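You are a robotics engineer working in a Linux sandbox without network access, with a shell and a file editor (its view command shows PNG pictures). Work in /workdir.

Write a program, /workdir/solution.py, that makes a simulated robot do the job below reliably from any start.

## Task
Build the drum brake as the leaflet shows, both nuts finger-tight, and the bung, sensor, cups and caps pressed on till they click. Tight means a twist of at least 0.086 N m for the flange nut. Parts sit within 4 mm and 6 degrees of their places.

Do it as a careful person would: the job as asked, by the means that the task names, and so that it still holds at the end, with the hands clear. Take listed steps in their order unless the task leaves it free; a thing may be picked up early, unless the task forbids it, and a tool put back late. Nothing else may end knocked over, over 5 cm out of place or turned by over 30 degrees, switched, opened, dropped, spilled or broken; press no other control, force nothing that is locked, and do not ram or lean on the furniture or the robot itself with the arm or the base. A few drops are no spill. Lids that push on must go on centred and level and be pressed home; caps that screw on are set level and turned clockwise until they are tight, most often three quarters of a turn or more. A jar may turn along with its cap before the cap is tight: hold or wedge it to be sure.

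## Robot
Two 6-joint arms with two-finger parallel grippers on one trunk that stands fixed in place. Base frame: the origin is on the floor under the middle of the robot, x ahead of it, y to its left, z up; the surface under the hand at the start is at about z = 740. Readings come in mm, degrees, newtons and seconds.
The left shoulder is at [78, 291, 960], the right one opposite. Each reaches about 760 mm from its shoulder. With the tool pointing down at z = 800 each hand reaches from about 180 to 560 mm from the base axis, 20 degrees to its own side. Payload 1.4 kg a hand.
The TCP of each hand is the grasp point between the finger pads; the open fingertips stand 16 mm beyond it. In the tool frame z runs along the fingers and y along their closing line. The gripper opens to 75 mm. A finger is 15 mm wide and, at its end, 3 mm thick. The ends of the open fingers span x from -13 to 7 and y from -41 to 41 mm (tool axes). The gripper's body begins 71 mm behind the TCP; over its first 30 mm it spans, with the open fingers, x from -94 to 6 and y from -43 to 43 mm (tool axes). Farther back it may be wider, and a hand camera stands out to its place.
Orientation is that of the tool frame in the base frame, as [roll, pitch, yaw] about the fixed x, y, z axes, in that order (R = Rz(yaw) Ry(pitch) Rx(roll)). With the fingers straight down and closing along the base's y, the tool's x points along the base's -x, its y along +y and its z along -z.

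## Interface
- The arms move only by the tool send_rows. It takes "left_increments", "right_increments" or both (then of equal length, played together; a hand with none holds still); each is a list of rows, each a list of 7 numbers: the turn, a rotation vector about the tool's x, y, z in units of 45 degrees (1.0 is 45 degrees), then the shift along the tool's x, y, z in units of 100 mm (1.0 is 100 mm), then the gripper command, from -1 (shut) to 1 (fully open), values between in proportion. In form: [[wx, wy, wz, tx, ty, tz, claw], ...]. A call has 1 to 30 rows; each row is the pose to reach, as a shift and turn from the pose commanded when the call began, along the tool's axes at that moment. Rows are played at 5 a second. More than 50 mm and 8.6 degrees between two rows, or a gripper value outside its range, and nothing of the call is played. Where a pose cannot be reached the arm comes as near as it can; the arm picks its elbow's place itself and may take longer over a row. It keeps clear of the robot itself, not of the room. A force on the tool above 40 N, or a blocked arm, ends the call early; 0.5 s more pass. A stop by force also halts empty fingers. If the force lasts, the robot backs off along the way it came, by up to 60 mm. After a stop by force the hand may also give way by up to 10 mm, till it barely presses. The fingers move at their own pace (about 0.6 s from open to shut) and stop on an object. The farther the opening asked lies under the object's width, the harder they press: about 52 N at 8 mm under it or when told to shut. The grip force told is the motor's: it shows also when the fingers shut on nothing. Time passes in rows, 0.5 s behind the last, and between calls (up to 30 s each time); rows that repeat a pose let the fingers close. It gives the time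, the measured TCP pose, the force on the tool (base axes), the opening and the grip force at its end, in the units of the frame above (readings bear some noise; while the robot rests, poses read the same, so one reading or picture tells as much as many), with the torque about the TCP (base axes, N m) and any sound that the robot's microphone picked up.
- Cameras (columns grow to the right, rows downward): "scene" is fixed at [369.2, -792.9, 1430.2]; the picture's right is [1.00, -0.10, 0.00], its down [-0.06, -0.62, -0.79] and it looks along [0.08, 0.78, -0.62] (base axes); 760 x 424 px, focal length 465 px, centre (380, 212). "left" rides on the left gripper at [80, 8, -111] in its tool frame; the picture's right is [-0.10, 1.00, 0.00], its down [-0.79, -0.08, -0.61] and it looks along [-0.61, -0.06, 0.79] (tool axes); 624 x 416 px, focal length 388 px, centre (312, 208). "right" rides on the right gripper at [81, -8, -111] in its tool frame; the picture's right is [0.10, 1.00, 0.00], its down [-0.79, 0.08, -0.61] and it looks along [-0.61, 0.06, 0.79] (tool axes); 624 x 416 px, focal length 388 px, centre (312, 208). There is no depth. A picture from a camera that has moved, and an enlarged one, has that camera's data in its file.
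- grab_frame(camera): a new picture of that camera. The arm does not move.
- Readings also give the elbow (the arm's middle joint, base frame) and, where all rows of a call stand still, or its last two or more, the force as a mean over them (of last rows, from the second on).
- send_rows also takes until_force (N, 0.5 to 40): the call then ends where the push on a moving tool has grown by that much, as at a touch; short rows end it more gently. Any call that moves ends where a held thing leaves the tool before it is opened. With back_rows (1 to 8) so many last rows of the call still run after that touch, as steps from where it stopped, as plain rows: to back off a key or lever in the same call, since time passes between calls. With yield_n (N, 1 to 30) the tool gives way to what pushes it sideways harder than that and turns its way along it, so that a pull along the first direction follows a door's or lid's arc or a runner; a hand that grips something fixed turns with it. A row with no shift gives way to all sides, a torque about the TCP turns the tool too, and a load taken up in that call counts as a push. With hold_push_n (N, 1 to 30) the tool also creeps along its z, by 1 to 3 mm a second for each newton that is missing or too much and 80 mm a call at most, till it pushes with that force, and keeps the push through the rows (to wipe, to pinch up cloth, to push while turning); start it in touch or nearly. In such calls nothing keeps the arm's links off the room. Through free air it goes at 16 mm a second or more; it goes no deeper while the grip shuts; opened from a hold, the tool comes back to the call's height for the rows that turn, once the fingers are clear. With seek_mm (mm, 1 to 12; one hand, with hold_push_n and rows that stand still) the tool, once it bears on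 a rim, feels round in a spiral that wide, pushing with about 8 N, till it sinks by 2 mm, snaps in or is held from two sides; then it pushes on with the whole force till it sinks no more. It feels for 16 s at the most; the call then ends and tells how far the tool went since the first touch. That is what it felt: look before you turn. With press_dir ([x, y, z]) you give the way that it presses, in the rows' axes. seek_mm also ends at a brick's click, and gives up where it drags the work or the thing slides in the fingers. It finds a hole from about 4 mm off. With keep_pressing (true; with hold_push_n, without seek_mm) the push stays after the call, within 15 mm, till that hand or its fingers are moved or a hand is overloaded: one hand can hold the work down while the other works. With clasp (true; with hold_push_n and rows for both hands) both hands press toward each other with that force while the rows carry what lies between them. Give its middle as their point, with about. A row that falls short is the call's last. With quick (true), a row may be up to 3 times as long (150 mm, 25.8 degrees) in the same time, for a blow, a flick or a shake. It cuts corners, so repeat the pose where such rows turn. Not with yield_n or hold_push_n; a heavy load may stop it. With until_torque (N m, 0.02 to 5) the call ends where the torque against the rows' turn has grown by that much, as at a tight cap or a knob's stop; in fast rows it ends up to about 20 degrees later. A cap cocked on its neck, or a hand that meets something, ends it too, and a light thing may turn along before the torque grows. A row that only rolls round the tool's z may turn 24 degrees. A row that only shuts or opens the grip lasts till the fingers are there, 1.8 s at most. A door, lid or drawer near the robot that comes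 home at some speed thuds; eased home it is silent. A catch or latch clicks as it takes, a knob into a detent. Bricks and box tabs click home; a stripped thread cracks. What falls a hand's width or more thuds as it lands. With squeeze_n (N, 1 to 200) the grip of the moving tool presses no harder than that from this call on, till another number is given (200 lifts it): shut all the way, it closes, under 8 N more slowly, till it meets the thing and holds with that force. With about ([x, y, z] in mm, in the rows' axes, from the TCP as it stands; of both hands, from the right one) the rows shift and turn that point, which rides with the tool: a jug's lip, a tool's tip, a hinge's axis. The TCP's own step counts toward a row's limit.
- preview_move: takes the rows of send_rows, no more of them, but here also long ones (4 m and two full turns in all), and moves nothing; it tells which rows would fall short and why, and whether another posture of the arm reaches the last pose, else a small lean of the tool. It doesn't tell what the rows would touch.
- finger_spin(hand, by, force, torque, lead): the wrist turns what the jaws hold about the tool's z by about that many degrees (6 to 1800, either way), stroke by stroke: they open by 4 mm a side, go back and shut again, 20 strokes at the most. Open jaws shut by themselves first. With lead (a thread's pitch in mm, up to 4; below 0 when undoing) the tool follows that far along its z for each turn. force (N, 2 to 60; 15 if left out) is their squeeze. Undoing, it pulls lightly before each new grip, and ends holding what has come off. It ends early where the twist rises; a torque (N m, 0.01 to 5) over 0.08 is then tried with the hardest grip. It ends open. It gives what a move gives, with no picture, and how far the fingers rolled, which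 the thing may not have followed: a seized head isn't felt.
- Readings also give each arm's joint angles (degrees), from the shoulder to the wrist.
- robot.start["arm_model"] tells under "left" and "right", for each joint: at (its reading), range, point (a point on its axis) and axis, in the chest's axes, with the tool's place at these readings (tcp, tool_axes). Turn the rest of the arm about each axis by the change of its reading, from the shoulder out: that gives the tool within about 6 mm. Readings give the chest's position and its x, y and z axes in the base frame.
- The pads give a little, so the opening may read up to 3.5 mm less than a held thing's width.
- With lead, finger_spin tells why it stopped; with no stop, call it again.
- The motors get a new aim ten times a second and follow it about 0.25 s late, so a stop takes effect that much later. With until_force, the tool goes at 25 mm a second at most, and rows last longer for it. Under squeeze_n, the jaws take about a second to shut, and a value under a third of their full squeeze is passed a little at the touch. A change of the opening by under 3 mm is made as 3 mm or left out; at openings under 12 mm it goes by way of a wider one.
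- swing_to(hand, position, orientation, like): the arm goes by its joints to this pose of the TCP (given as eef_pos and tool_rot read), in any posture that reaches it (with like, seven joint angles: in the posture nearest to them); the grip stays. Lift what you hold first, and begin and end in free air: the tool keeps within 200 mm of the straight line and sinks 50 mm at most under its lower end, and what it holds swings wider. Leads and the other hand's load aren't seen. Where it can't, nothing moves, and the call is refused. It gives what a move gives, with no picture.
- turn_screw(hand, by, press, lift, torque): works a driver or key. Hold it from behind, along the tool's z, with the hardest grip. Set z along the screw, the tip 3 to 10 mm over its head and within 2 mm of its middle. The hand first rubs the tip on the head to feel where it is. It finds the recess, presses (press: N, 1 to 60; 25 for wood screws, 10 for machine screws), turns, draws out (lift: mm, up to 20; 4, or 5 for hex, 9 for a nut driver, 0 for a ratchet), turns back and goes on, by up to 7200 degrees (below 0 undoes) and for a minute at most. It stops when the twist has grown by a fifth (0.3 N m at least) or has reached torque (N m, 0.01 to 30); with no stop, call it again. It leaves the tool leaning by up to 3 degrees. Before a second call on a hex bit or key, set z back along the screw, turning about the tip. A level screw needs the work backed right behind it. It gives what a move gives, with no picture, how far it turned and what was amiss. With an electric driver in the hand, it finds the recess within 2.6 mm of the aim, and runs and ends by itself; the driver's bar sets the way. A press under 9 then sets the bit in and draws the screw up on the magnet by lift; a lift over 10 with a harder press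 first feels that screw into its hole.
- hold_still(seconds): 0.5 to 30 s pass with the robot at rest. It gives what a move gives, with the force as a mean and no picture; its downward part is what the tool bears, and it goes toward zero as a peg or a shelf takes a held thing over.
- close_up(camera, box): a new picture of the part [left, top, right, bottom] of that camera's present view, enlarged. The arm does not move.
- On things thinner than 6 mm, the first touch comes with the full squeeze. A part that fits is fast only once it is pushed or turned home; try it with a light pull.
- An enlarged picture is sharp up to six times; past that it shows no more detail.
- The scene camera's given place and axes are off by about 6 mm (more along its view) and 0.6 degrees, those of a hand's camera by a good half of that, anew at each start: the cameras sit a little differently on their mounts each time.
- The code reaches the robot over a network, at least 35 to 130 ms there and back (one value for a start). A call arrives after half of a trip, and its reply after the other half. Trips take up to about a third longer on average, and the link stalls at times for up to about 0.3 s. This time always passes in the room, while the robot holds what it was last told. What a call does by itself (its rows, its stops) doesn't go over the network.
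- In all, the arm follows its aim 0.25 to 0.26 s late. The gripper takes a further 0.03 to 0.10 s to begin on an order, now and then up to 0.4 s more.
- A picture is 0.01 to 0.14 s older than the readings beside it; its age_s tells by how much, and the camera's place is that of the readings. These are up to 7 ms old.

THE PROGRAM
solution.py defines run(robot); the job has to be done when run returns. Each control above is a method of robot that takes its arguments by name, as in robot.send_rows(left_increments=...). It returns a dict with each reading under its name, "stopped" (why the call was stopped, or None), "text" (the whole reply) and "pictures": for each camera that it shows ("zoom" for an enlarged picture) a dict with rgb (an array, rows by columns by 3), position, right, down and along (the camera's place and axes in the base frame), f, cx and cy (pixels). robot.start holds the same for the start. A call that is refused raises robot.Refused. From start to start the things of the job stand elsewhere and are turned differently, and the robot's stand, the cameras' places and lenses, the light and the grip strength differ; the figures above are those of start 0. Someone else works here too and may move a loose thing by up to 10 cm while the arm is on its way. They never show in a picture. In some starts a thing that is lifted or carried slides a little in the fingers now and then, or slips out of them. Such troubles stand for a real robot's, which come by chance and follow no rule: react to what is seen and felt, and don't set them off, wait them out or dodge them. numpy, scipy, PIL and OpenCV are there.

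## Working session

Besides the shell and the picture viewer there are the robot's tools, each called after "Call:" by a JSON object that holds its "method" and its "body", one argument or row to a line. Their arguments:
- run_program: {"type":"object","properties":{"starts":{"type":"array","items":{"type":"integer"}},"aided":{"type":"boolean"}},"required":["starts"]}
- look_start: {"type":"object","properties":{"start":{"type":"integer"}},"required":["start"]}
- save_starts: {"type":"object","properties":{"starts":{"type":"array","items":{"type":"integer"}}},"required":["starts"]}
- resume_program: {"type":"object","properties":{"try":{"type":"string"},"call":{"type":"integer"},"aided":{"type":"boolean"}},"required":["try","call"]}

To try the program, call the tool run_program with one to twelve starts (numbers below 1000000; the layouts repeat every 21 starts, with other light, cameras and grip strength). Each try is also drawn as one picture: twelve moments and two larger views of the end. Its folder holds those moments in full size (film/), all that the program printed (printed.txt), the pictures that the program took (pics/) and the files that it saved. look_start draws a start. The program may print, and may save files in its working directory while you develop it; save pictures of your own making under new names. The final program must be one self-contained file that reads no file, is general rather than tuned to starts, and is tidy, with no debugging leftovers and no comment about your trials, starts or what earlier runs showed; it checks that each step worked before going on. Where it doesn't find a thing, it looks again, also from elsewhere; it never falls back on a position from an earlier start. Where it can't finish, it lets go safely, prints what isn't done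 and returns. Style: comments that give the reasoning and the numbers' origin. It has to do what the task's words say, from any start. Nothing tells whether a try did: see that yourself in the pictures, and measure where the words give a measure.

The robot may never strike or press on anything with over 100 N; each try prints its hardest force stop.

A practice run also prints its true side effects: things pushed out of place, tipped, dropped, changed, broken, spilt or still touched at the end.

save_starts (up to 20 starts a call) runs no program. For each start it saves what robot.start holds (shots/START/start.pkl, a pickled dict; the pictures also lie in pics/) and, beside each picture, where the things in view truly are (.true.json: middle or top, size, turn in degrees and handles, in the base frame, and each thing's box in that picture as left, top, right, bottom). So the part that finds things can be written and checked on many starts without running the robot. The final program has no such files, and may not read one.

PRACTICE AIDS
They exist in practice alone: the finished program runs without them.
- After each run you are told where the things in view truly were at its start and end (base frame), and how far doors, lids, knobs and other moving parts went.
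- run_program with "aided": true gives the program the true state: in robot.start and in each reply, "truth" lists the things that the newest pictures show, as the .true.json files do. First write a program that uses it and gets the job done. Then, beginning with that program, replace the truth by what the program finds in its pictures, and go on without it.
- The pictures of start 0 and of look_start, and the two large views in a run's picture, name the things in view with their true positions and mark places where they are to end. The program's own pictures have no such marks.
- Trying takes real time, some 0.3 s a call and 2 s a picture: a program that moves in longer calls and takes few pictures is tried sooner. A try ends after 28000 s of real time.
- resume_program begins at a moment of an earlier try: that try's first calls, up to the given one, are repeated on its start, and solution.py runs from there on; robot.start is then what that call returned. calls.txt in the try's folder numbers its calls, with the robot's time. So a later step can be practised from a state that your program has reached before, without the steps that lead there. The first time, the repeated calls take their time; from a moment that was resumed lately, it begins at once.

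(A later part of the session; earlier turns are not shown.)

```bash
cd /workdir/dev; cat src/50_scene.py
```

```text
# ---------------------------------------------------------------- the things on the table

NEAR_EDGE = 270.0   # the table begins a little beyond this x
LEAFLET = 145.0     # the leaflet's foot is at least this far behind the plate's middle
FOUND = 0.4         # a poorer fit tells nothing; most true ones have a quality of 0.6 to 0.8
# What may have happened, each as the quality under which it is tried, and the sigmas of a thing's shift and turn.
SLID = ((0.75, (2, 2, 2, 4, 4, 4)), (0.58, (5, 5, 5, 12, 12, 12)))   # in the fingers, or as it was let go
NUDGED = ((0.7, (8, 8, 0.3, 0.2, 0.2, 10)),)                         # over the table
WRIST_PLAY = spread(0.1, 0.2, 0.3, 1.3, 0.7, 0.3)   # by joint: a hand that hangs in balance tips through 2 degrees of play


class Thing:
    """One thing. Its pose is in the base frame, or in the tool's frame while a hand holds it."""

    def __init__(self, belief, kind):
        self.belief, self.kind, self.pose = belief, kind, np.eye(4)
        self.holder = self.seat = None
        self.fast = False   # it has clicked, or is tight
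        self.rows = belief.join(self, np.eye(6))

    def spread(self, *sigmas):
        """The covariance of its error, for sigmas along and about the axes that its pose is given in."""
        rot = block_diag(self.pose[:3, :3], self.pose[:3, :3])
        return rot.T @ spread(*sigmas) @ rot

    def restart(self, pose, *sigmas):
        """Forgets what was known."""
        self.pose = pose
        self.belief.tie(self.rows, np.zeros((6, len(self.belief.cov))), self.spread(*sigmas))

    def correct(self, change):
        self.pose = self.pose @ from_twist(change)

    @property
    def place(self):
        return self.holder.tool @ self.pose if self.holder else self.pose

    @property
    def middle(self):
        return apply(self.place, self.kind.middle)

    @property
    def corners(self):
        return apply(self.place, self.kind.shape.corners)

    def slope(self):
        """How its place changes with the filter's errors."""
        own = self.belief.widen(self.rows, np.eye(6))
        return own + carry(inv(self.pose)) @ self.holder.slope() if self.holder else own

    def doubt(self, *sigmas):
        """Allows for its having moved."""
        self.belief.cov[self.rows, self.rows] += self.spread(*sigmas)


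@dataclass
class Wish:
    """A way in which a part may lie."""
    kind: Kind
    rest: np.ndarray
    ground: str
    rough: bool = False   # it may lean on something, or lie a little higher


@dataclass
class Sighting:
    kind: Kind
    place: np.ndarray
    score: float
    view: int             # tells the pictures apart
    rough: bool = False

    @property
    def middle(self):
        return apply(self.place, self.kind.middle)


def wishes(kind, fallen):
    """The ways in which a kind of part is laid out, or may come to rest after a fall."""
    levels = dict(table=TABLE, tray=RAILS, dark=FLOOR, web=FLOOR + 18)
    laid = [Wish(kind, kind.rest(levels[ground], y=tip), ground) for ground in ["tray" if kind.in_tray else "table"]
            for tip in ((0, 90) if kind is SENSOR else (0,))]
    tips = [(0, angle) for angle in range(0, kind.rolls + 1, 30)] + [(12, 0), (-12, 0), (0, 12), (0, -12)] * (kind.size > 20)
    return laid + [Wish(kind, kind.rest(height, *tip), ground, True) for ground, height in levels.items() for tip in tips
                   if fallen and (kind.in_tray or ground != "tray")]


class Scene:
    """Finds the things and keeps track of them."""

    def __init__(self, robot):
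        self.belief, self.things, self.plate, self.views = Belief(), [], None, 0
        self.arms = [Arm(robot, side, self.belief) for side in AXES]

    def add(self, kind, pose, *sigmas):
        self.things.append(Thing(self.belief, kind))
        self.things[-1].restart(pose, *sigmas)
        return self.things[-1]

    def around(self, arm, middle, size, *but):
        """All that may hide, or lie behind, something at this place, in the camera's frame."""
        back, shape = inv(arm.camera), arm.hand()
        aim = apply(back, middle)
        for thing in self.things:
            other = apply(back, thing.middle)
            reach = size / norm(aim) + thing.kind.size / norm(other)
            if thing not in but and norm(unit(other) - unit(aim)) < 1.2 * reach:
                shape += thing.kind.shape.plain().at(back @ thing.place)
        return shape

    def measure(self, arm, picture, thing, maybe=()):
        """Fits a thing to a picture and, if it is there, learns from that. Tells the fit's quality.

        Maybe it has moved: that is believed only if it makes for a better fit. Where the fixed plate seems to have
        moved, the arm's wrist has."""
        pose, size = inv(arm.camera) @ thing.place, norm(thing.kind.shape.corners - thing.kind.middle).mean()
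        slope = thing.slope() - carry(inv(thing.place) @ arm.tool) @ arm.slope()
        # The model and the picture's blur put an outline off by a little, which tells most on the distance.
        ray = pose[:3, 3] @ pose[:3, :3]
        blurred = 0.06 + 0.2 * norm(ray) / picture.focal
        noise = spread(*[0.08] * 3, *[0.1 + np.degrees(blurred / size)] * 3)
        noise[:3, :3] += np.outer(ray, ray) * (blurred / size) ** 2
        before = slope @ self.belief.cov @ slope.T + noise
        others = self.around(arm, thing.middle, 1.3 * size, thing)
        fit = fit_shape(picture, thing.kind.shape, pose, before, others)
        rows, doubts = thing.rows, [(under, thing.spread(*sigmas)) for under, sigmas in maybe]
        if thing is self.plate:
            rows, doubts = slice(arm.rows.start + 6, arm.rows.start + 12), [(0.6, WRIST_PLAY)]
        for under, doubt in doubts:
            if fit and fit.quality < under:
                wider = before + slope[:, rows] @ doubt @ slope[:, rows].T
                moved = fit_shape(picture, thing.kind.shape, pose, wider, others)
                if moved and moved.quality > max(fit.quality + 0.07, FOUND) and moved.length > 0.7 * fit.length:
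                    self.belief.cov[rows, rows] += doubt
                    fit, before = moved, wider
        if fit and fit.quality > FOUND:
            self.belief.learn(slope, to_twist(inv(pose) @ fit.pose), before, np.linalg.inv(np.linalg.inv(before) + fit.information))
        return fit.quality if fit else 0.0

    def look(self, arm, things, points=None, maybe=()):
        """Measures things in one picture, which is enlarged round the points, if there are any. Tells how well the last
        thing fits, which is the one that may have moved."""
        picture = arm.picture() if points is None else arm.picture_of(points)
        for thing in things[:-1]:
            self.measure(arm, picture, thing)
        return self.measure(arm, picture, things[-1], maybe)

    def viewpoint(self, arm, point, distance, tilt=-15, sideways=0, roll=0, beyond=0.3):
        """A pose from which the camera sees a point just beyond the fingertips, as steeply as the arm can."""
        ahead = apply(arm.mount, distance * unit(np.array([0, -beyond, 1])))
        x, y, _ = point - AXES[arm.side]
        for tilt in range(tilt, 56, 5):
            goal = (shift(*point) @ turn(z=np.degrees(np.arctan2(y, x))) @ turn(y=-tilt) @ turn(x=sideways)
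                    @ turn(z=roll) @ turn(y=180) @ shift(*-ahead))
            if arm.strain(goal) < 3:
                return goal
        return None

    def park(self, arm):
        """Draws an arm back to its own side, clear of the other one and of the table."""
        x, y, _ = AXES[arm.side]
        arm.travel(shift(x + 230, 1.25 * y, TABLE + 190) @ turn(z=0.06 * y) @ turn(y=180))

    def find_plate(self, arm, picture):
        """Looks for the round plate, then for its turn. It stands level at a known height."""
        hidden = picture.covered(arm.hand())
        wanted = (hidden == 0) & (self.on_table(arm, picture)[..., 0] > NEAR_EDGE)
        for place in propose(picture, arm.camera, DISH, shift(z=FLOOR), "table", wanted, hidden, 1):
            fits = [fit_shape(picture, PLATE.shape, inv(arm.camera) @ shift(*place[:3, 3]) @ turn(z=yaw),
                              spread(4, 4, 8, 2.5, 2.5, 8), arm.hand()) for yaw in range(0, 360, 20)]
            fit = max(filter(None, fits), key=lambda fit: fit.quality, default=None)
            if fit and fit.quality > 0.45:
                place = arm.camera @ fit.pose
                self.plate = self.add(PLATE, shift(*place[:2, 3], FLOOR) @ turn(z=heading(place)), 20, 20, 0.3, 0.05, 0.05, 4)

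    def on_table(self, arm, picture):
        """Where each pixel's ray meets the table; nowhere, if it is too flat."""
        rays = unit(picture.rays(np.dstack(np.meshgrid(*map(np.arange, picture.size))))) @ arm.camera[:3, :3].T
        return np.where(rays[..., 2:] < -0.45, arm.camera[:3, 3] + rays * (TABLE - arm.camera[2, 3]) / rays[..., 2:], -np.inf)

    def search(self, arm, picture, wishes):
        """Sightings of parts in a picture."""
        camera, sightings = arm.camera, []
        hidden = cv2.dilate(picture.covered(arm.hand()), np.ones((5, 5), np.uint8))
        points, plate = self.on_table(arm, picture), picture.covered(PLATE.shape.at(inv(camera) @ self.plate.pose)) > 0
        table = (points[..., 0] > NEAR_EDGE) & ~plate
        # The leaflet stands behind the plate and shows all parts, but none in strong colours at its true size.
        behind = (points[..., 0] > self.plate.pose[0, 3] + LEAFLET) & (np.abs(points[..., 1] - self.plate.pose[1, 3]) < 330)
        for wish in wishes:
            kind, ground = wish.kind, wish.ground
            wanted = plate if ground in ("dark", "web") else table & ~behind if kind.paint in ("metal", "grey", "brown") else table
            cov = spread(2, 2, 2, 8, 8, 8) if wish.rough else spread(1, 1, 1.5, 0.7, 0.7, 1.5)
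            for place in propose(picture, camera, kind, wish.rest, ground, wanted & (hidden == 0), hidden,
                                 len(kind.seats) + 1 + (kind.paint == "metal")):
                others = self.around(arm, apply(place, kind.middle), kind.size, *[one for one in self.things if one.kind.seats])
                fit = fit_shape(picture, kind.shape, inv(camera) @ place, cov, others, ground)
                edges = fit and Edges(picture, kind.shape, fit.pose, others, 200, ground)
                if edges and len(edges) > 12:
                    found = camera @ fit.pose
                    sightings.append(Sighting(kind, found if wish.rough else levelled(found, wish.rest),
                                              edges.agreement(picture, fit.pose[None], 1.0, 200)[0] - 0.05 * wish.rough,
                                              self.views, wish.rough))
        self.views += 1
        return sightings


def levelled(pose, rest):
    """The pose that is nearest to this one among those that rest like the other."""
    return shift(*pose[:2, 3]) @ turn(z=heading(pose @ inv(rest))) @ shift(*-rest[:2, 3]) @ rest


def choose(sightings, counts):
    """The best sightings that don't get in each other's way, so many of each kind at most."""
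    def worth(one):
        """A true thing shows at the same place from elsewhere, too."""
        again = [other.score for other in sightings
                 if other.kind is one.kind and other.view != one.view and norm(other.middle - one.middle) < 12]
        return one.score + 0.15 * max(again, default=0)

    chosen = []
    for one in sorted(sightings, key=worth, reverse=True):
        # Parts lie apart, but on the plate one may lie on another.
        rivals = [other for other in chosen if TRAY not in (one.kind, other.kind) and (
            one.kind.paint == other.kind.paint or not one.rough and one.kind.in_tray == other.kind.in_tray)]
        free = all(norm(other.middle - one.middle) > (12 if other.view == one.view else 20) and not
                   (one.kind.size > 60 < other.kind.size and one.kind.paint == other.kind.paint and norm(other.middle - one.middle) < 50)
                   for other in rivals)
        if free and one.score > 0.35 and sum(other.kind is one.kind for other in chosen) < counts.get(one.kind, 0):
            chosen.append(one)
    return chosen
```

```bash
cd /workdir/dev; cat src/60_plan.py; cat dv.py; cat mk.sh; cat opt.py
```

```text
# ---------------------------------------------------------------- choosing a grasp

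# The fingertips touch things 2 mm sooner than their pictures suggest.
FEELER = FINGER_RINGS + (FINGER_RINGS[..., 2:] > 0) * 2.0 * UP
FINGER_SIDE = np.r_[FEELER[:, 0], FEELER[::-1, 3]] * (1, 0, 1)
# The gripper's body and the camera on its bracket, as the scene camera shows them, with a little to spare.
HAND_BOXES = [np.array([(x, y, z) for x in xs for y in (-half, half) for z in zs], float)
              for xs, half, zs in (((-98, 12), 69, (-94, -53)), ((-48, 102), 24, (-144, -106)), ((-85, 0), 45, (-240, -90)))]
SIGHT = unit(np.array([-80.0, 0, 127]))   # from the camera to the fingertips
DETOUR = 1.5                              # the cost of putting a thing down on its way


@lru_cache(maxsize=None)
def hand_pieces(shut, opened):
    """Convex hulls round the half of the hand at y > 0, while it opens from one width to another."""
    fingers = [np.concatenate([FEELER[some].reshape(-1, 3) + (0, width / 2, 0) for width in (shut, opened)])
               for some in (slice(3, 6), slice(2, 4), slice(0, 3))]
    return [(points, np.unique(ConvexHull(points).equations.round(6), axis=0)) for points in fingers + HAND_BOXES]


def clearance(tool, points, shut, opened):
    """The gap between the hand and the table or the points. Heights are known best, so 2 mm less of it will do there."""
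    points = apply(inv(tool), points - 2 * UP)
    points[:, 1] = np.abs(points[:, 1])
    gap = 6.0
    for corners, planes in hand_pieces(shut, opened):
        near = points[((points > corners.min(0) - gap) & (points < corners.max(0) + gap)).all(1)]
        lowest = apply(tool, np.r_[corners, corners * (1, -1, 1)])[:, 2].min()
        gap = min(gap, lowest - TABLE + 2, (near @ planes[:, :3].T + planes[:, 3]).max(1).min(initial=gap))
    return gap


@dataclass
class Grasp:
    grip: Grip
    tool: np.ndarray   # in the part's frame
    cost: float

    @property
    def opening(self):
        return min(max(self.grip.width + 8, 14), 75)   # under 12 mm, the fingers would go by way of a wider opening


@lru_cache(maxsize=None)
def grasps_of(kind, tipped):
    """Each grip from both sides, with the tool tilted about the closing line: so the arm reaches much farther. A part
    that is tipped over may also be taken from its side or its underside."""
    grasps = []
    for grip in kind.grips:
        ways = [(swing, 0) for swing in grip.swings]
        if tipped:
            ways = [(swing, 0) for swing in range(-180, 180, 15)] if len(ways) > 1 else [(0, tip) for tip in (0, 90, 180, 270)]
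        for tilt in (*range(-44, 61, 4), 50, 54):   # at about 54, the camera meets the table
            tilted = turn(y=180 - tilt)
            a = apply(tilted, FINGER_SIDE)
            b, height = np.roll(a, -1, 0), a[:, 2].min() + grip.sink
            cut = (a[:, 2] > height) != (b[:, 2] > height)
            ends = a[cut, 0] + (height - a[cut, 2]) / (b - a)[cut, 2] * (b - a)[cut, 0]
            middle = np.clip(ends.mean(), a[a[:, 2].argmin(), 0] - 5, a[a[:, 2].argmin(), 0] + 5)
            # A tilted finger may also stop short of the part's middle, to stay clear of what is behind it.
            for side, (swing, tip), short in product((0, 180) if kind.symmetry == 1 else (0,), ways, (0, 4) if tilt > 30 else (0,)):
                point = grip.point + (kind.middle[2] - grip.point[2]) * (1 - np.cos(np.radians(tip))) * UP
                tool = shift(*point) @ turn(z=grip.yaw + side) @ turn(swing, tip) @ shift(-middle - short, 0, -height) @ tilted
                grasps.append(Grasp(grip, tool, grip.cost + (tilt / 35) ** 2 + min(abs(swing) / 20, 1.5) ** 2 + short / 2))
    return grasps


@dataclass
class Plan:
    cost: float
    arm: Arm
    grasp: Grasp
    goal: np.ndarray
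    first: np.ndarray   # the turns of the part's frame that the grasp goes with, where it lies and where it is to go
    last: np.ndarray
    way_in: np.ndarray  # level steps that take the hand, and then the part, round the plate's rim
    way_out: np.ndarray
    openings: tuple = ()   # of the fingers, at both ends


class Site:
    """One end of a part's way, with what is near it. A fine one needs a steep view and an arm that follows well."""

    def __init__(self, scene, thing, place, fine):
        self.place, self.kind, self.fine = place, thing.kind, fine
        middle = apply(place, thing.kind.middle)
        points = np.concatenate([apply(other.place, other.kind.shape.cloud) for other in scene.things if other is not thing])
        self.points = points[norm(points[:, :2] - middle[:2]) < 150 + thing.kind.size]
        self.own = apply(place, thing.kind.shape.cloud)
        self.ways_in = self.ways_out = [np.zeros(3)]
        if self.own[:, 2].min() < RAILS - 3:
            self.ways_in = np.outer((0, 8, 16, 28, 45), unit((middle - scene.plate.pose[:3, 3]) * (1, 1, 0)))
            self.ways_out = [way for way in self.ways_in if norm((self.own + way - scene.plate.pose[:3, 3])[:, :2]).min() > 116]

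    def options(self, arm, grasp):
        """The turns under which the arm can take this grasp here, the easiest first: (strain, turn)."""
        found = []
        for turned in self.kind.turns():
            tool = self.place @ turned @ grasp.tool
            # A round part that lies on its side is taken with the closing line about level.
            if self.kind.symmetry or abs(self.place[2, 2]) > 0.9 or abs(tool[2, 1]) < 0.14:
                flat = max(np.degrees(np.arccos(-tool[2, :3] @ SIGHT)) - 45, 0) / 10
                found.append((arm.strain(tool) + flat ** 2 if self.fine else arm.strain(tool, 9) / 2, turned))
        return sorted((one for one in found if one[0] < np.inf), key=lambda one: one[0])

    def best(self, options, grasp, bound):
        """The cheapest of these options that leaves room for the hand: (cost, turn, way in, way out)."""
        def price(gap):
            return max(4.5 - gap, 0) ** 2 / 4 if gap > 1.5 else np.inf

        def easiest(tool, ways, shut, opened, past_it):
            best, there = (np.inf, None), clearance(tool, self.points, shut, opened)
            for way in ways:
                if norm(way) / 40 + price(there) >= best[0]:
                    break
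                steps = [shift(*way * share + lift * UP) @ tool for share, lift in ((0.5, 0), (1, 1), (1, 10), (1, 22), (1, 36))]
                gap = min(there, *(clearance(step, self.points, shut, opened) for step in steps))
                if past_it and way.any():
                    gap = min(gap, *(clearance(step, self.own, opened, opened + 0.1) for step in steps))
                best = min(best, (norm(way) / 40 + price(gap), way), key=lambda one: one[0])
            return best

        best, width, opening = (bound, None, None, None), grasp.grip.width, grasp.opening
        for strain, turned in options:
            tool = self.place @ turned @ grasp.tool
            if (strain < best[0] and strain + 2 * price(clearance(tool, self.points, width + 2, opening)) < best[0]
                    and clearance(tool, self.own, opening, opening + 0.1) > 2):
                cost_in, way_in = easiest(tool, self.ways_in, width + 2, opening, True)
                cost_out, way_out = (easiest(tool, self.ways_out, width, width + 2, False) if len(self.ways_in) > 1
                                     else (cost_in, way_in))
                if strain + cost_in + cost_out < best[0]:
                    best = strain + cost_in + cost_out, turned, way_in, way_out
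        return best

    def opening(self, grasp, turned, way):
        """The widest opening that there is room for: the soft arm strays by up to 6 mm on its way down and up."""
        tool, openings = self.place @ turned @ grasp.tool, [min(grasp.opening + more, 75) for more in (12, 8, 4, 0)]
        steps = [tool] + [shift(*way + lift * UP) @ tool for lift in (1, 10, 22, 36)]
        gaps = [min(clearance(step, self.points, grasp.grip.width + 2, opening) for step in steps) for opening in openings]
        return next(opening for opening, gap in zip(openings, gaps) if gap > min(gaps[-1], 5) - 0.3)


def plan_move(scene, thing, first, last, fine, bound=np.inf):
    """The best plan to take a thing from one place to another with one grasp; None if there is none under the bound."""
    sites, tries = [Site(scene, thing, first, False), Site(scene, thing, last, fine)], []
    for arm in scene.arms:
        for grasp in grasps_of(thing.kind, lean(first) > 20):
            puts = grasp.cost < bound and sites[1].options(arm, grasp)
            picks = puts and grasp.cost + puts[0][0] < bound and sites[0].options(arm, grasp)
            if picks:
                tries.append((grasp.cost + picks[0][0] + puts[0][0], arm, grasp, picks, puts))
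    best = None
    for least, arm, grasp, picks, puts in sorted(tries, key=lambda one: one[0]):
        if least >= bound:
            break
        put = sites[1].best(puts, grasp, bound - grasp.cost - picks[0][0])
        pick = put if put[1] is None else sites[0].best(picks, grasp, bound - grasp.cost - put[0])
        if pick[1] is not None:
            bound = grasp.cost + pick[0] + put[0]
            best = Plan(bound, arm, grasp, last, pick[1], put[1], pick[2], pick[3])
    if best:
        best.openings = sites[0].opening(best.grasp, best.first, best.way_in), sites[1].opening(best.grasp, best.last, 0)
    return best


def free_places(scene, thing, tip=0):
    """Poses for a thing on the table in front of the plate, where both arms get at it: the roomiest for each heading."""
    kind = thing.kind
    others = KDTree(np.concatenate([apply(other.place, other.kind.shape.cloud[::5])[:, :2]
                                    for other in scene.things if other is not thing]))
    for yaw in range(0, 360, 45) if tip else (0, 45, -45, 90, -90) if kind.size > 20 else (0,):
        places = []
        for x, y in product(range(320, 441, 20), range(-160, 221, 20)):
            place = shift(x, y) @ turn(z=yaw) @ shift(*-apply(turn(y=tip), kind.middle)[:2]) @ kind.rest(TABLE, y=tip)
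            own = apply(place, kind.shape.corners)[:, :2]
            room = others.query(np.r_[own, [(x, y)]])[0].min()
            if room > 15 and own[:, 0].min() > NEAR_EDGE + 30:
                places.append((min(room, 45) - abs(y) / 10 - abs(x - 370) / 10, place))
        if places:
            yield max(places, key=lambda one: one[0])[1]


def plan_step(scene, thing, seat):
    """The plan for a thing's next move: to its seat, or to a place from which it gets there much better."""
    best = plan_move(scene, thing, thing.pose, seat, True)
    bound = best.cost if best else np.inf
    # The cover is too flat, and the strut too uneven, to be taken well from the bare table.
    for place in free_places(scene, thing) if bound > DETOUR + 1 and not (best and thing.kind in (COVER, STRUT)) else ():
        second = plan_move(scene, thing, place, seat, True, bound - DETOUR)
        first = second and plan_move(scene, thing, thing.pose, place, False, 4 * (bound - DETOUR - second.cost))
        if first:
            best, bound = first, DETOUR + second.cost + first.cost / 4
            best.cost = bound
    return best


def plan_way_out(scene, thing):
    """A move for a thing that can't be brought nearer to its seat as it is: onto its side, from where it can be stood
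    up, or else a move of a neighbour out of the hand's way. Tells the plan and what it moves."""
    def cheapest(thing, first, places):
        return min(filter(None, (plan_move(scene, thing, first, place, False) for place in places)),
                   key=lambda plan: plan.cost, default=None)

    if lean(thing.pose) > 20:
        routes = [(cheapest(thing, thing.pose, [place]), cheapest(thing, place, free_places(scene, thing)))
                  for place in free_places(scene, thing, 90)]
        routes = [route for route in routes if all(route)]
        if routes:
            return min(routes, key=lambda route: route[0].cost + route[1].cost)[0], thing
    for other in sorted(scene.things, key=lambda other: norm(other.middle - thing.middle) - other.kind.size):
        near = norm(other.middle - thing.middle) < other.kind.size + thing.kind.size + 60
        plan = near and other is not thing and other.kind.seats and not other.seat and cheapest(other, other.pose, free_places(scene, other))
        if plan:
            return plan, other
    return None, thing
# ---- dev tail: logging, overlays, checkpoints
import os as _os, io as _io, sys as _sys
np.set_printoptions(suppress=True,precision=1,linewidth=220,floatmode='fixed')
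_log=open('log.txt','w')
def L(*a): print(*a,file=_log,flush=True)
_KINDS={k.name:k for k in STEPS+[TRAY,PLATE,DISH]}
class _P(_pk.Pickler):
    def persistent_id(s,o):
        if isinstance(o,Kind): return 'K'+o.name
        if isinstance(o,Rec): return 'R'
        if isinstance(o,type) and globals().get(o.__name__) is o and o.__module__==__name__: return 'C'+o.__name__
class _U(_pk.Unpickler):
    def persistent_load(s,i): return _G['robot'] if i=='R' else globals()[i[1:]] if i[0]=='C' else _KINDS[i[1:]]
_G={}
def ckpt(job,step):
    for a in job.scene.arms: a.lens.layers={}
    with open('ck_%03d.pkl'%_G['robot'].n,'wb') as f: _P(f).dump((job,step))
    L('#### ckpt call',_G['robot'].n,'step',step,'t',_G['robot'].t,'cpu %.0f'%_time.process_time())
def _wrap(cls,name,after=None,before=None):
    f=getattr(cls,name)
    def g(s,*a,**k):
        b=before(s,*a,**k) if before else None
        r=f(s,*a,**k)
        if after: after(s,r,b,*a,**k)
        return r
    setattr(cls,name,g)
def _meas(s,q,b,arm,pic,thing,*a,**k):
    d=to_twist(inv(b[0])@inv(arm.camera)@thing.place); d[:3]=thing.place[:3,:3]@d[:3]
    L('    see',thing.kind.name[:10],'q%.2f'%q,*(('moved',d) if np.abs(d).max()>.7 else ()))
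    if not hasattr(pic,'img'): pic.img=(255*(pic.rgb/255.)**.7).astype(np.uint8); pic.num=_G['robot'].n
    if q:
        for x,y in np.round(Edges(pic,thing.kind.shape,inv(arm.camera)@thing.place,b[1],350).pixels).astype(int): pic.img[y,x]=(0,255,255) if thing.kind is PLATE else (255,0,255)
    cv2.imwrite('o_%04d.jpg'%pic.num,pic.img[...,::-1],[1,92])
_wrap(Scene,'measure',_meas,lambda s,arm,pic,thing,*a,**k:(inv(arm.camera)@thing.place,s.around(arm,thing.middle,thing.kind.size,thing)))
def _sent(s,r,b,control,aim=None,**k):
    t=_G['robot'].last['text']
    extra=[l for l in t.split('\n') if not l.startswith(('left_','right_','left joints','right joints','chest','time_s','truth','stop')) and l.strip()]
    k={x:y for x,y in k.items() if x!='press_dir' and 'incre' not in x}
    _G['last']='f%s w%.1f'%(s.force,s.width)+(' STOP '+str(r)[:110] if r else '')+(' '+str(k) if k else '')+(' TEXT '+' | '.join(extra)[:400] if extra else '')
    if not _G.get('in'): L(_G['robot'].n,' send',s.side[0],s.tool[:3,3],'r%.0f tw%.2f'%(s.joints[5],s.twist),_G['last'])
_wrap(Arm,'act',_sent)
def _in(s,*a,**k): _G['in']=1; return s.tool
def _went(name):
    def after(s,r,b,goal,*a,**k):
        _G['in']=0; L(_G['robot'].n,'',name,s.side[0],'by',goal[:3,3]-b[:3,3],'miss',s.tool[:3,3]-goal[:3,3],'%.1f'%norm(to_twist(inv(goal)@s.tool)[3:]),_G['last'])
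    return after
for _n in ('glide','travel','wriggle'): _wrap(Arm,_n,_went(_n),_in)
def _looked(s,r,b,arm,things,*a,**k):
    j=_G.get('job'); t=things[-1]
    if j and _G.get('seat') and t.kind is _G['seat'][0] and s.plate in things:
        p=inv(j.seat_of(*_G['seat']))@t.place
        p=min((p@x for x in t.kind.turns(1)),key=lambda p:abs(heading(p))); L('      OFF',to_twist(p))
_wrap(Scene,'look',_looked)
_pm=plan_step
def plan_step(scene,thing,last):
    p=_pm(scene,thing,last); first=thing.pose
    L('plan',thing.kind.name,first[:3,3],'%.0f %.0f'%(heading(first),lean(first)),'NONE' if not p else '%s cost %.1f lean %.0f w%.0f in %.0f out %.0f'%(p.arm.side,p.cost,180-lean(p.grasp.tool),p.grasp.grip.width,norm(p.way_in),norm(p.way_out)),'' if not p else (stance_of(p.arm.side,first@p.first@p.grasp.tool)[3:],stance_of(p.arm.side,p.goal@p.last@p.grasp.tool)[3:]),p and p.openings,'RELAY %s'%p.goal[:2,3] if p and p.goal is not last else '')
    return p
_print=print
def print(*a,**k):
    if 'file' not in k: L('PRINT',_G['robot'].n,*a)
    _print(*a,**k)
def _surveyed(s,r,b,*a,**k):
    for t in s.scene.things:
        if t not in b: L('FOUND',t.kind.name,t.middle,'%.0f %.0f'%(heading(t.pose),lean(t.pose)))
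_wrap(Job,'survey',_surveyed,lambda s,*a,**k:list(s.scene.things))
def status(job):
    for t in job.scene.things:
        if t.seat: L('  seated',t.kind.name,to_twist(inv(job.scene.plate.pose@shift(*t.seat))@t.pose))
def run(robot):
    robot=_G['robot']=Rec(robot)
    if RESUME:
        job,first=_U(open(RESUME,'rb')).load(); robot.n=int(RESUME.split('_')[-1][:-4]); job.robot=robot
    else:
        job,first=Job(robot),0; job.find_plate(); job.survey(job.views,STEPS+[TRAY])
    _G['job']=job
    if not hasattr(job,'views'):
        job.mirages=[]; job.views=[(arm,np.array([x,20+side*y,TABLE])) for arm,side in zip(job.scene.arms[::-1],(-1,1)) for x,y in ((380,40),(345,250),(430,250),(515,250),(600,250))]
    todo=[(k,s) for k in STEPS for s in k.seats]
    for i in range(first,LAST):
        ckpt(job,i); L('=====',i,todo[i][0].name); _G['seat']=todo[i]
        try: ok=job.fit_part(*todo[i])
        except Exception:
            import traceback; L(traceback.format_exc()); print(traceback.format_exc()[-600:]); break
        t=[t for t in job.scene.things if t.seat==todo[i][1] and t.kind is todo[i][0]]
        L('=====',ok,[to_twist(inv(job.scene.plate.pose@shift(*x.seat))@x.pose) for x in t])
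        if not ok: print('failed',i,todo[i][0].name); break
    else: ckpt(job,LAST)
#!/bin/bash
# mk.sh LAST [RESUME_FILE]
cd /workdir/dev; echo "LAST=$1; RESUME='$2'" > opt.py; python3 build.py rec.py opt.py dv.py $3; python3 -m pyflakes ../solution.py 2>/dev/null | head
LAST=20; RESUME=''
```

```bash
cd /workdir/dev; cat src/10_geo.py; cat src/20_parts.py
```

```text
"""Builds the drum brake of the leaflet with two soft arms and their hand cameras.

The arms' readings are off by millimetres and degrees, while the parts fit their pins within a millimetre. So every
part is known by its shape, and its pose is measured by fitting the shape's edges to the hand cameras' pictures. One
Kalman filter holds the parts' poses together with the arms' errors. Each part is then picked with a grasp that is
planned for both ends of its way, steered over its seat by eye, lowered, pressed or screwed home, and checked.

Lengths are in mm, angles in degrees, forces in N. Poses are 4 x 4 matrices.
"""
from dataclasses import dataclass, field, replace
from functools import cached_property, lru_cache
from itertools import product

import cv2
import numpy as np
from scipy.linalg import block_diag
from scipy.spatial import ConvexHull, Delaunay, KDTree
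from scipy.spatial.transform import Rotation

# ---------------------------------------------------------------- poses

UP = np.array([0.0, 0.0, 1.0])


def turn(x=0.0, y=0.0, z=0.0):
    """The pose that turns by a rotation vector."""
    pose = np.eye(4)
    pose[:3, :3] = cv2.Rodrigues(np.radians([x, y, z], dtype=float))[0]
    return pose


def shift(x=0.0, y=0.0, z=0.0):
    pose = np.eye(4)
    pose[:3, 3] = x, y, z
    return pose


def inv(pose):
    back = np.eye(4)
    back[:3, :3] = pose[:3, :3].T
    back[:3, 3] = -pose[:3, :3].T @ pose[:3, 3]
    return back


def from_twist(twist):
    """A small motion, given as three shifts and a rotation vector, as a pose."""
    return shift(*twist[:3]) @ turn(*twist[3:])


def from_twists(twists):
    poses = np.tile(np.eye(4), (len(twists), 1, 1))
    poses[:, :3, :3] = Rotation.from_rotvec(twists[:, 3:], degrees=True).as_matrix()
    poses[:, :3, 3] = twists[:, :3]
    return poses


def to_twist(pose):
    return np.r_[pose[:3, 3], Rotation.from_matrix(pose[:3, :3]).as_rotvec(degrees=True)]


def carry(pose):
    """The 6 x 6 matrix that takes a twist from a pose's own frame into the frame that the pose is given in."""
    rot, out = pose[:3, :3], np.zeros((6, 6))
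    out[:3, :3] = out[3:, 3:] = rot
    out[:3, 3:] = np.cross(pose[:3, 3], rot, axisb=0, axisc=0) * np.pi / 180
    return out


def apply(pose, points):
    return np.asarray(points, float) @ pose[:3, :3].T + pose[:3, 3]


def norm(vectors):
    return np.sqrt(np.square(vectors).sum(-1))


def unit(vectors):
    return vectors / (norm(vectors)[..., None] + 1e-12)


def heading(pose):
    return np.degrees(np.arctan2(pose[1, 0], pose[0, 0]))


def lean(pose):
    """The angle between a pose's z axis and that of the frame it is given in."""
    return np.degrees(np.arccos(np.clip(pose[2, 2], -1, 1)))


def wrap(angle, period=360.0):
    return (angle + period / 2) % period - period / 2


def spread(*sigmas):
    return np.diag(np.square(np.array(sigmas, float)))


# ---------------------------------------------------------------- shapes

# Median colours in the hand cameras' pictures, scaled to this colour of the table. Bare metal mirrors whatever is
# around it, so it may be of any brightness.
COLOURS = dict(table=(190, 185, 160), dark=(50, 50, 49), post=(24, 24, 22), light=(128, 122, 98), grey=(111, 110, 107),
               web=(130, 132, 128), brown=(75, 64, 47), black=(34, 33, 30), finger=(45, 44, 38), purple=(84, 61, 96),
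               yellow=(182, 154, 40), teal=(60, 122, 117), green=(46, 77, 45), red=(124, 47, 39), blue=(45, 69, 113),
               tray=(59, 91, 130), orange=(192, 120, 51), brass=(150, 125, 50), metal=(150, 148, 135))
TOLERANCES = dict(table=0.045, metal=0.11)   # of the hue, where it doesn't go with the colour's strength
PAINTS = list(COLOURS)
PALETTE = np.array(list(COLOURS.values()), float)


class Shape:
    """Triangles, which hide things, and line pieces, which may show as edges.

    A line has the normals of the two faces beside it if it shows only as an outline, and zeros if it is a crease."""

    def __init__(self, triangles, paints, lines, normals):
        self.triangles, self.paints, self.lines, self.normals = triangles, paints, lines, normals

    def __add__(self, other):
        return Shape(*(np.concatenate([getattr(self, name), getattr(other, name)])
                       for name in ("triangles", "paints", "lines", "normals")))

    def __radd__(self, zero):
        return self

    def at(self, pose):
        return Shape(apply(pose, self.triangles), self.paints, apply(pose, self.lines), self.normals @ pose[:3, :3].T)

    def mirrored(self):
        flip = np.array([1.0, -1.0, 1.0])
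        return Shape((self.triangles * flip)[:, ::-1], self.paints, self.lines * flip, self.normals * flip)

    def plain(self):
        """The same solid without edges to look for."""
        return Shape(self.triangles, self.paints, self.lines[:0], self.normals[:0])

    @cached_property
    def corners(self):
        points = self.triangles.reshape(-1, 3)
        return points[ConvexHull(points).vertices]

    @cached_property
    def cloud(self):
        """Points all over the surface, about 2 mm apart."""
        steps = np.ceil(norm(self.triangles - np.roll(self.triangles, 1, 1)).max(1) / 2).astype(int)
        points = []
        for count in np.unique(steps[steps > 0]):
            shares = np.array([(i, j, count - i - j) for i in range(count + 1) for j in range(count + 1 - i)]) / count
            points.append((shares @ self.triangles[steps == count]).reshape(-1, 3))
        points = np.concatenate(points)
        return points[np.unique(np.round(points / 2) @ (1e6, 1e3, 1), return_index=True)[1]]


def loft(rings, paint, creases=None):
    """The skin over a stack of closed rings of points, anticlockwise seen from above and listed upwards.

    There is one paint, or one for each band between two rings; creases names the rings that show as edges."""
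    rings = np.asarray(rings, float)
    ahead = np.roll(rings, -1, 1)
    a, b, c, d = rings[:-1], ahead[:-1], ahead[1:], rings[1:]
    normal = unit(np.cross(c - a, d - b))
    beside = np.stack([normal, np.roll(normal, 1, 1)], 2)
    beside[(beside[:, :, 0] * beside[:, :, 1]).sum(-1) < np.cos(np.radians(32))] = 0
    around = np.stack([rings, ahead], 2)[slice(None) if creases is None else list(creases)].reshape(-1, 2, 3)
    names = np.broadcast_to([PAINTS.index(name) for name in paint.split()], len(a))
    return Shape(np.stack([np.stack([a, b, c], 2), np.stack([a, c, d], 2)], 2).reshape(-1, 3, 3),
                 np.repeat(names, 2 * rings.shape[1]),
                 np.concatenate([around, np.stack([a, d], 2).reshape(-1, 2, 3)]),
                 np.concatenate([np.zeros_like(around), beside.reshape(-1, 2, 3)]))


def arc(radius, first=0.0, last=345.0, count=24, x=0.0, y=0.0):
    angles = np.radians(np.linspace(first, last, count))
    return np.c_[x + radius * np.cos(angles), y + radius * np.sin(angles)]


def level(outline, z):
    return np.c_[outline, np.full(len(outline), z)]


def lathe(profile, paint, x=0.0, y=0.0, count=24, creases=None):
    """A turned piece. The profile of (radius, height) runs up the outside and down the inside."""
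    return loft([level(arc(r, 0, 360 - 360 / count, count, x, y), z) for r, z in profile], paint, creases)


def slab(outline, low, high, paint, holes=(), depths=None):
    """A flat piece with an anticlockwise outline and round holes (x, y, radius), whose depths may have another paint."""
    outline = np.asarray(outline, float)
    bores = [arc(r, x=x, y=y) for x, y, r in holes]
    walls = loft([level(outline, low), level(outline, high)], paint)
    for hole in holes:
        walls += (lathe([(hole[2], high), (hole[2], low), (0, low)], depths, *hole[:2], creases=(0,)) if depths
                  else lathe([(hole[2], high), (hole[2], low)], paint, *hole[:2]))
    # Points along the long sides keep the triangles of the faces inside the outline.
    sides = [np.linspace(a, b, int(norm(b - a) / 10) + 1, endpoint=False)
             for a, b in zip(outline, np.roll(outline, -1, 0))]
    points = np.concatenate(sides + bores)
    faces = points[Delaunay(points).simplices]
    faces = faces[[cv2.pointPolygonTest(outline.astype(np.float32), tuple(middle), False) > 0
                   and all(norm(middle - (x, y)) > r for x, y, r in holes) for middle in faces.mean(1)]]
    faces = np.concatenate([np.insert(faces, 2, high, 2), np.insert(faces[:, ::-1], 2, low, 2)])
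    return walls + Shape(faces, np.full(len(faces), PAINTS.index(paint)), walls.lines[:0], walls.normals[:0])


def oblong(length, width, corner=0.0, x=0.0, y=0.0):
    """The outline of a rectangle, with round corners if wanted."""
    return np.concatenate([arc(corner, 90 * k, 90 * k + 90, 5 if corner else 1,
                               x + sx * (length / 2 - corner), y + sy * (width / 2 - corner))
                           for k, (sx, sy) in enumerate([(1, 1), (-1, 1), (-1, -1), (1, -1)])])


def band(inner, outer, first, last, low, high, paint):
    """A curved wall between two radii and two angles."""
    section = np.array([(inner, low), (inner, high), (outer, high), (outer, low)], float)
    angles = np.linspace(first, last, 25)
    rings = [apply(turn(z=angle), np.insert(section, 1, 0, 1)) for angle in angles]
    return loft([np.tile(rings[0].mean(0), (4, 1))] + rings + [np.tile(rings[-1].mean(0), (4, 1))], paint, (1, -2))


def pin(x, y, radius, low, high):
    return lathe([(radius, low), (radius, high - 1.1), (radius - 1.1, high), (0, high)], "metal", x, y, 18)


# ---------------------------------------------------------------- the brake's parts
# All sizes were measured in enlarged pictures of the parts, the seats in the leaflet's drawings. The plate's frame
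# has its origin in the middle of the plate's floor and its x axis towards the wheel cylinder's socket.

TABLE = 740.0            # the table's height, as the task gives it
FLOOR = TABLE + 28.0     # the plate's floor, on its pedestal
RAILS = TABLE + 13.0     # the top of the rails that flat parts lie on in the tray
ALONG_Y = turn(x=-90)    # lays a turned piece down


def shade(radius):
    """The darkness at the bottom of a deep hole."""
    return lathe([(radius, 0.8), (0, 0.8)], "dark").plain()


def dish_shape():
    return (lathe([(113, -5.3), (113, 8.2), (110.7, 8.2), (110.7, 0), (0, 0)], "post dark post dark", count=72)
            + lathe([(15.7, 0), (15.7, 4.3), (0, 4.3)], "metal light", count=36))


def plate_shape():
    shape = dish_shape()
    for x, y, outer, inner, top in ((-27, 29, 11, 7.15, 12.2), (-24, -22, 10, 6.2, 6.2)):
        shape += lathe([(outer, 0), (outer, top - 0.5), (outer - 0.5, top), (inner + 1.25, top), (inner, top - 1.25),
                        (inner, 0)], "dark light light light dark", x, y, creases=(1, 4))
    side = pin(-78, 15, 4, 0, 37) + pin(0, 79, 2.5, 0, 41)
    for x, y in ((-77, 34), (-12, 62), (72, 48)):
        side += lathe([(4.8, 0), (4.8, 14), (3.8, 15), (0, 15)], "post post dark", x, y, 18, (0, 2))
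    outer, inner = oblong(33, 35, x=72), oblong(26.8, 28.8, x=72)
    socket = loft([level(outer, 0), level(outer, 6), level(inner, 6), level(inner, 0)], "dark light dark", (1, 2))
    pedestal = slab(oblong(84, 254), -28, -22, "grey") + sum(
        lathe([(7, -22), (7, -16), (0, -16)], "metal", x, y, 6) for x in (-31, 31) for y in (-115, 115))
    return shape + side + side.mirrored() + socket + pedestal.plain()


def tray_shape():
    return slab(oblong(194, 120), 0, 3, "tray") + sum(
        slab(oblong(192, 5, y=y), 3, 13, "tray") for y in (-56.5, -14, 14, 56.5))


def cylinder_shape():
    end = [(0, -38), (4, -38), (5, -37), (5, -33), (9.9, -33), (13.6, -24), (13, -24)]
    body = lathe(end + [(r, -z) for r, z in end[::-1]],
                 "metal metal metal black black black grey black black black metal metal metal",
                 count=32, creases=(1, 4, 5, 8, 9, 12))
    return body.at(shift(z=20.4) @ ALONG_Y) + slab(oblong(26, 28, 1), 0, 10, "grey")


def shoe_shape(third_pin):
    """A shoe as it sits on the plate's left side."""
    inner = [(-68, 25.2), (-62, 34), (-45, 36), (-28, 46), (0, 52), (26, 48), (42, 42), (60, 39.1)]
    return (slab(np.r_[arc(93.5, 25.2, 164.2, 25), inner], 15, 18, "web", [(0, 79, 3.15)])
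            + band(93.5, 95.5, 32.2, 147.8, 0, 33, "web") + band(95.5, 100, 35, 145, 1, 32, "brown")
            + pin(48, 60, 3, 18, 30.5) + pin(-57, 44, 3, 18, 29.5) + pin(*third_pin, 3, 18, 26.5))


def nut_shape():
    hexagon = [level(arc(r / np.cos(np.pi / 6), 0, 300, 6), z) for r, z in ((6.4, 1.6), (6.4, 11.4), (6, 11.8), (3.4, 11.8))]
    return (lathe([(4.3, 0), (8.25, 0), (8.25, 1.6), (6.4, 3)], "metal", creases=(0, 1, 2)) + loft(hexagon, "metal", (1, 2))
            + lathe([(4.8, 11.8), (4.3, 11.8), (4.3, 0)], "metal", creases=(1,)) + shade(4.3))


def pawl_shape():
    outline = np.r_[arc(7.45, -78, 102, 7, 48, 60), [(29.9, 64.6)], arc(6.1, 60, 215, 6, 16, 66), [(11.6, 58), (7.7, 51.2)],
                    arc(4.4, 180, 360, 7, 12.1, 27.2), [(16.4, 48.5), (19.4, 53.7), (24.6, 50.4), (28.3, 49.6)]]
    return slab(outline, 0, 3, "orange", [(48, 60, 3.5), (16, 66, 3.5)]) + pin(28, 57, 3, 3, 15)


def lever_shape():
    outline = np.r_[arc(7.4, -94, 86, 7, 48, -60), [(30, -50), (-28.6, -47)], arc(7.3, 50, 230, 7, -41, -44),
                    [(-36.5, -59.8), (-32.4, -61.6), (29.3, -64.8)]]
    return (slab(outline, 0, 3, "brass", [(48, -60, 3.5), (-32, -54, 3.5)]) + pin(28, -57, 3, 3, 15)
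            + slab(oblong(10, 2.4, 0, -41.3, -41), 3, 13.5, "brass"))


def strut_shape():
    fork = slab([(7, 44.2), (7, 64), (3.9, 64), (3.9, 52.4), (-3.9, 52.4), (-3.9, 64), (-7, 64), (-7, 44.2)], 0, 8, "metal")
    rod = (lathe([(4, -44.2), (4, 44.2)], "metal", creases=())
           + lathe([(4, 24), (9.5, 24), (9.5, 28), (4, 28)], "brass", creases=(1, 2)))
    return rod.at(shift(z=4) @ ALONG_Y) + fork + fork.at(turn(z=180))


def spring_shape(span, coil, paint):
    """A return spring: a close-wound coil between two eyes of round wire."""
    wire = np.insert(arc(1.1, 330, 0, 12, 5.4, 1.1), 1, 0, 1)
    end = (loft([apply(shift(y=span / 2) @ turn(z=angle), wire) for angle in range(0, 361, 20)], paint, ())
           + lathe([(1.1, coil / 2), (1.1, span / 2 - 5.4)], paint, count=12, creases=()).at(shift(z=1.1) @ ALONG_Y))
    body = lathe([(0, -coil / 2), (5.55, -coil / 2), (5.55, coil / 2), (0, coil / 2)], paint, creases=(1, 2))
    return body.at(shift(z=6) @ ALONG_Y) + end + end.mirrored()


@dataclass
class Grip:
    """A way to hold a part, in the part's frame."""
    point: tuple            # midway between the pads
    yaw: float              # 0 closes along y
    width: float
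    sink: float             # how far the fingertips reach below the point
    swings: tuple = (0,)    # turns out of the level that the closing line may take, on a round bar
    cost: float = 0.0       # how much less welcome it is than the best grip


@dataclass(eq=False)
class Kind:
    """One sort of part. Its own frame has its origin on the underside, and the plate's axes when it is seated."""
    name: str
    shape: Shape
    paint: str              # the colour to look for
    symmetry: int = 1       # equal poses in one turn; 0 if it is round
    seats: list = field(default_factory=list)
    travel: float = 0.0     # how far above the seat it first meets its pin or hole
    grips: list = field(default_factory=list)
    clicks: bool = False
    spot: tuple = ()        # where that colour is, if not in the middle
    in_tray: bool = False
    pegs: tuple = ()        # the pins of other parts that it goes onto: their kind, and x and y in the plate's frame
    drop: float = 0.0       # how far above the seat it is let go
    rolls: int = 0          # how far it may roll about its y axis when it falls; 90 if its two faces are alike

    @cached_property
    def middle(self):
        return (self.shape.corners.min(0) + self.shape.corners.max(0)) / 2

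    @cached_property
    def size(self):
        return norm(self.shape.corners - self.middle).max()

    def rest(self, height, x=0, y=0):
        """Its pose on a level when it is tipped about its axes by these angles."""
        return shift(z=height - apply(turn(x, y), self.shape.corners)[:, 2].min()) @ turn(x, y)

    def turns(self, step=15):
        """The turns that leave it looking the same."""
        return [turn(z=angle) for angle in np.arange(0, 360, 360 / self.symmetry if self.symmetry else step)]


def in_place(name, shape, paint, origin, **more):
    """A kind whose shape is given in the plate's frame."""
    return Kind(name, shape.at(shift(-origin[0], -origin[1])), paint, 1, [origin], **more)


def rim_grips(side):
    return [Grip((96.75 * np.cos(np.radians(angle)), side * (96.75 * np.sin(np.radians(angle)) - 70), 27),
                 side * (angle - 90), 6.5, 7, cost=abs(angle - 90) / 15) for angle in range(70, 111, 10)]


def pin_grips(x, y):
    return [Grip((x, y, 10), yaw, 6, 5) for yaw in range(0, 180, 15)]


def bar_grips(z, width, sink, places, swings):
    return [Grip((0, y, z), 90, width, sink, swings, abs(y) / 15) for y in places]


DISH = Kind("plate's round outline", dish_shape(), "dark", 0)
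PLATE = Kind("backing plate", plate_shape(), "dark")
TRAY = Kind("tray", tray_shape(), "tray", 2)
SENSOR = Kind("sensor", lathe([(0, 0), (7, 0), (7, 10), (9.5, 10), (9.5, 25), (8.5, 26), (5, 26), (5, 33.5), (4.4, 34.1), (0, 34.1)],
                              "black black purple purple purple purple metal metal metal", creases=(1, 3, 4, 5, 7, 8)),
              "purple", 0, [(-27, 29, 2)], 10, [Grip((0, 0, 21), 0, 19, 6)], clicks=True, rolls=180)
BUNG = Kind("bung", lathe([(0, 0), (6, 0), (6, 5.2), (9, 5.2), (9, 13.4), (7.5, 15.9), (0, 15.9)], "yellow", creases=(3, 4, 5)),
            "yellow", 0, [(-24, -22, 2)], 4.2, [Grip((0, 0, 11), 0, 18, 4)], clicks=True, rolls=180)
BLOCK = Kind("anchor block", slab(oblong(20, 48, 3), 0, 18, "grey", [(0, 15, 4.3), (0, -15, 4.3)], "dark"), "grey", 2,
             [(-78, 0, 0)], 37, [Grip((0, 0, 12), 90, 20, 7), Grip((0, 0, 12), 0, 48, 7, cost=0.5)], rolls=90)
CYLINDER = Kind("wheel cylinder", cylinder_shape(), "grey", 2, [(72, 0, 0)], 6,
                bar_grips(20.4, 26, 6, (0,), (-24, -12, 0, 12, 24)), rolls=180)
LEADING = in_place("leading shoe", shoe_shape((16, 66)), "brown", (0, 70, 0), travel=26, grips=rim_grips(1),
                   spot=(0, 28, 30))
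TRAILING = in_place("trailing shoe", shoe_shape((-32, 54)).mirrored(), "brown", (0, -70, 0), travel=26,
                    grips=rim_grips(-1), spot=(0, -28, 30))
COVER = Kind("cover plate", slab(oblong(22, 68, 6), 0, 3, "brass", [(0, 15, 4.5), (0, -15, 4.5)]), "brass", 2,
             [(-78, 0, 18)], 19, [Grip((0, 0, 1.5), 90, 22, 4), Grip((0, 0, 1.5), 0, 68, 4, cost=1),
                                  Grip((0, 0, 1.5), 90, 22, 1.5, cost=4)], in_tray=True, drop=3.5)
NUT = Kind("flange nut", nut_shape(), "metal", 6, [(-78, 15, 21), (-78, -15, 21)], 16, [Grip((0, 0, 8.5), 0, 13, 3.5)],
           drop=6.5, rolls=180)
GREEN = Kind("hold-down spring", lathe([(8.3, 0.8), (8.3, 13.2), (6.6, 13.2), (6.6, 0.8)], "green") + shade(6.6), "green", 0,
             [(0, 79, 18), (0, -79, 18)], 23, [Grip((0, 0, 8), 0, 16.6, 4)], drop=2, rolls=90)
CUP = Kind("spring cup", lathe([(2.8, 0), (10.6, 0), (10.6, 2.7), (10.6, 9.1), (9.4, 9.1), (9.4, 4), (3.8, 4), (2.8, 3.2), (2.8, 0)],
                               "metal", count=32, creases=range(2, 9)),
           "metal", 0, [(0, 79, 32), (0, -79, 32)], 9, [Grip((0, 0, 5.5), 0, 21.2, 3.7)], clicks=True, rolls=180)
PAWL = in_place("pawl", pawl_shape(), "orange", (28, 57, 18), travel=12.5, grips=pin_grips(0, 0), in_tray=True,
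                pegs=((LEADING, 48, 60), (LEADING, 16, 66)))
LEVER = in_place("handbrake lever", lever_shape(), "brass", (8, -56, 18), travel=12.5, grips=pin_grips(20, -1), in_tray=True,
                 pegs=((TRAILING, 48, -60), (TRAILING, -32, -54)))
STRUT = Kind("strut", strut_shape(), "brass", 1, [(28, 0, 21)], 12, bar_grips(4, 8, 5, (-10, 0), (-24, -12, 0, 12, 24)),
             spot=(0, 26, 6), in_tray=True, pegs=((PAWL, 28, 57), (LEVER, 28, -57)), rolls=90)
RED = Kind("red spring", spring_shape(120, 62, "red"), "red", 2, [(48, 0, 21)], 9.5,
           bar_grips(6, 11.8, 4, (0,), (-12, 0, 12)) + [Grip((0, 0, 7), 0, 64, 4, cost=2)],
           pegs=((LEADING, 48, 60), (TRAILING, 48, -60)), rolls=180)
BLUE = Kind("blue spring", spring_shape(88, 44, "blue"), "blue", 2, [(-57, 0, 18)], 11.5,
            bar_grips(6, 11.8, 4, (0,), (-12, 0, 12)) + [Grip((0, 0, 7), 0, 46, 4, cost=2)],
            pegs=((LEADING, -57, 44), (TRAILING, -57, -44)), rolls=180)
CAP = Kind("pivot cap", lathe([(0, 7), (3.1, 7), (3.1, 0), (7, 0), (7, 9), (6, 10), (0, 10)], "black black teal teal teal teal",
                              creases=(2, 3, 4, 5)),
           "teal", 0, [(48, 60, 23.2), (48, -60, 23.2)], 7.3, [Grip((0, 0, 6), 0, 14, 3.5)], clicks=True, pegs=RED.pegs, rolls=180)

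# The leaflet's order.
STEPS = [SENSOR, BUNG, BLOCK, CYLINDER, LEADING, TRAILING, COVER, NUT, GREEN, CUP, PAWL, LEVER, STRUT, RED, BLUE, CAP]

# ---------------------------------------------------------------- the hand, in the tool's frame

# Sections through a finger, measured in the hand cameras' pictures: z, x of its front and back, and the distance of its
# outer and inner face from the pad's plane.
FINGER = np.array([(-68, 9.7, -94, 21.5, 2.2), (-52, 9.7, -78, 21.5, 2.2), (-28, 6.8, -46.9, 14.9, 2.4),
                   (-10.5, 6.8, -27.9, 7.5, 0.8), (14.5, 6.7, -6.8, 3.05, 0), (16, 6.8, -4.3, 2.75, 0)])
FINGER_RINGS = np.array([[(front, inner, z), (front, outer, z), (back, outer, z), (back, inner, z)]
                         for z, front, back, outer, inner in FINGER])
FINGER_SHAPE = loft(FINGER_RINGS, "finger", (5,))
BODY_SHAPE = slab(oblong(102, 130, x=-43), -90, -57, "finger").plain()


@lru_cache(maxsize=8)
def hand_shape(width):
    finger = FINGER_SHAPE.at(shift(y=width / 2))
    return finger + finger.mirrored() + BODY_SHAPE
```

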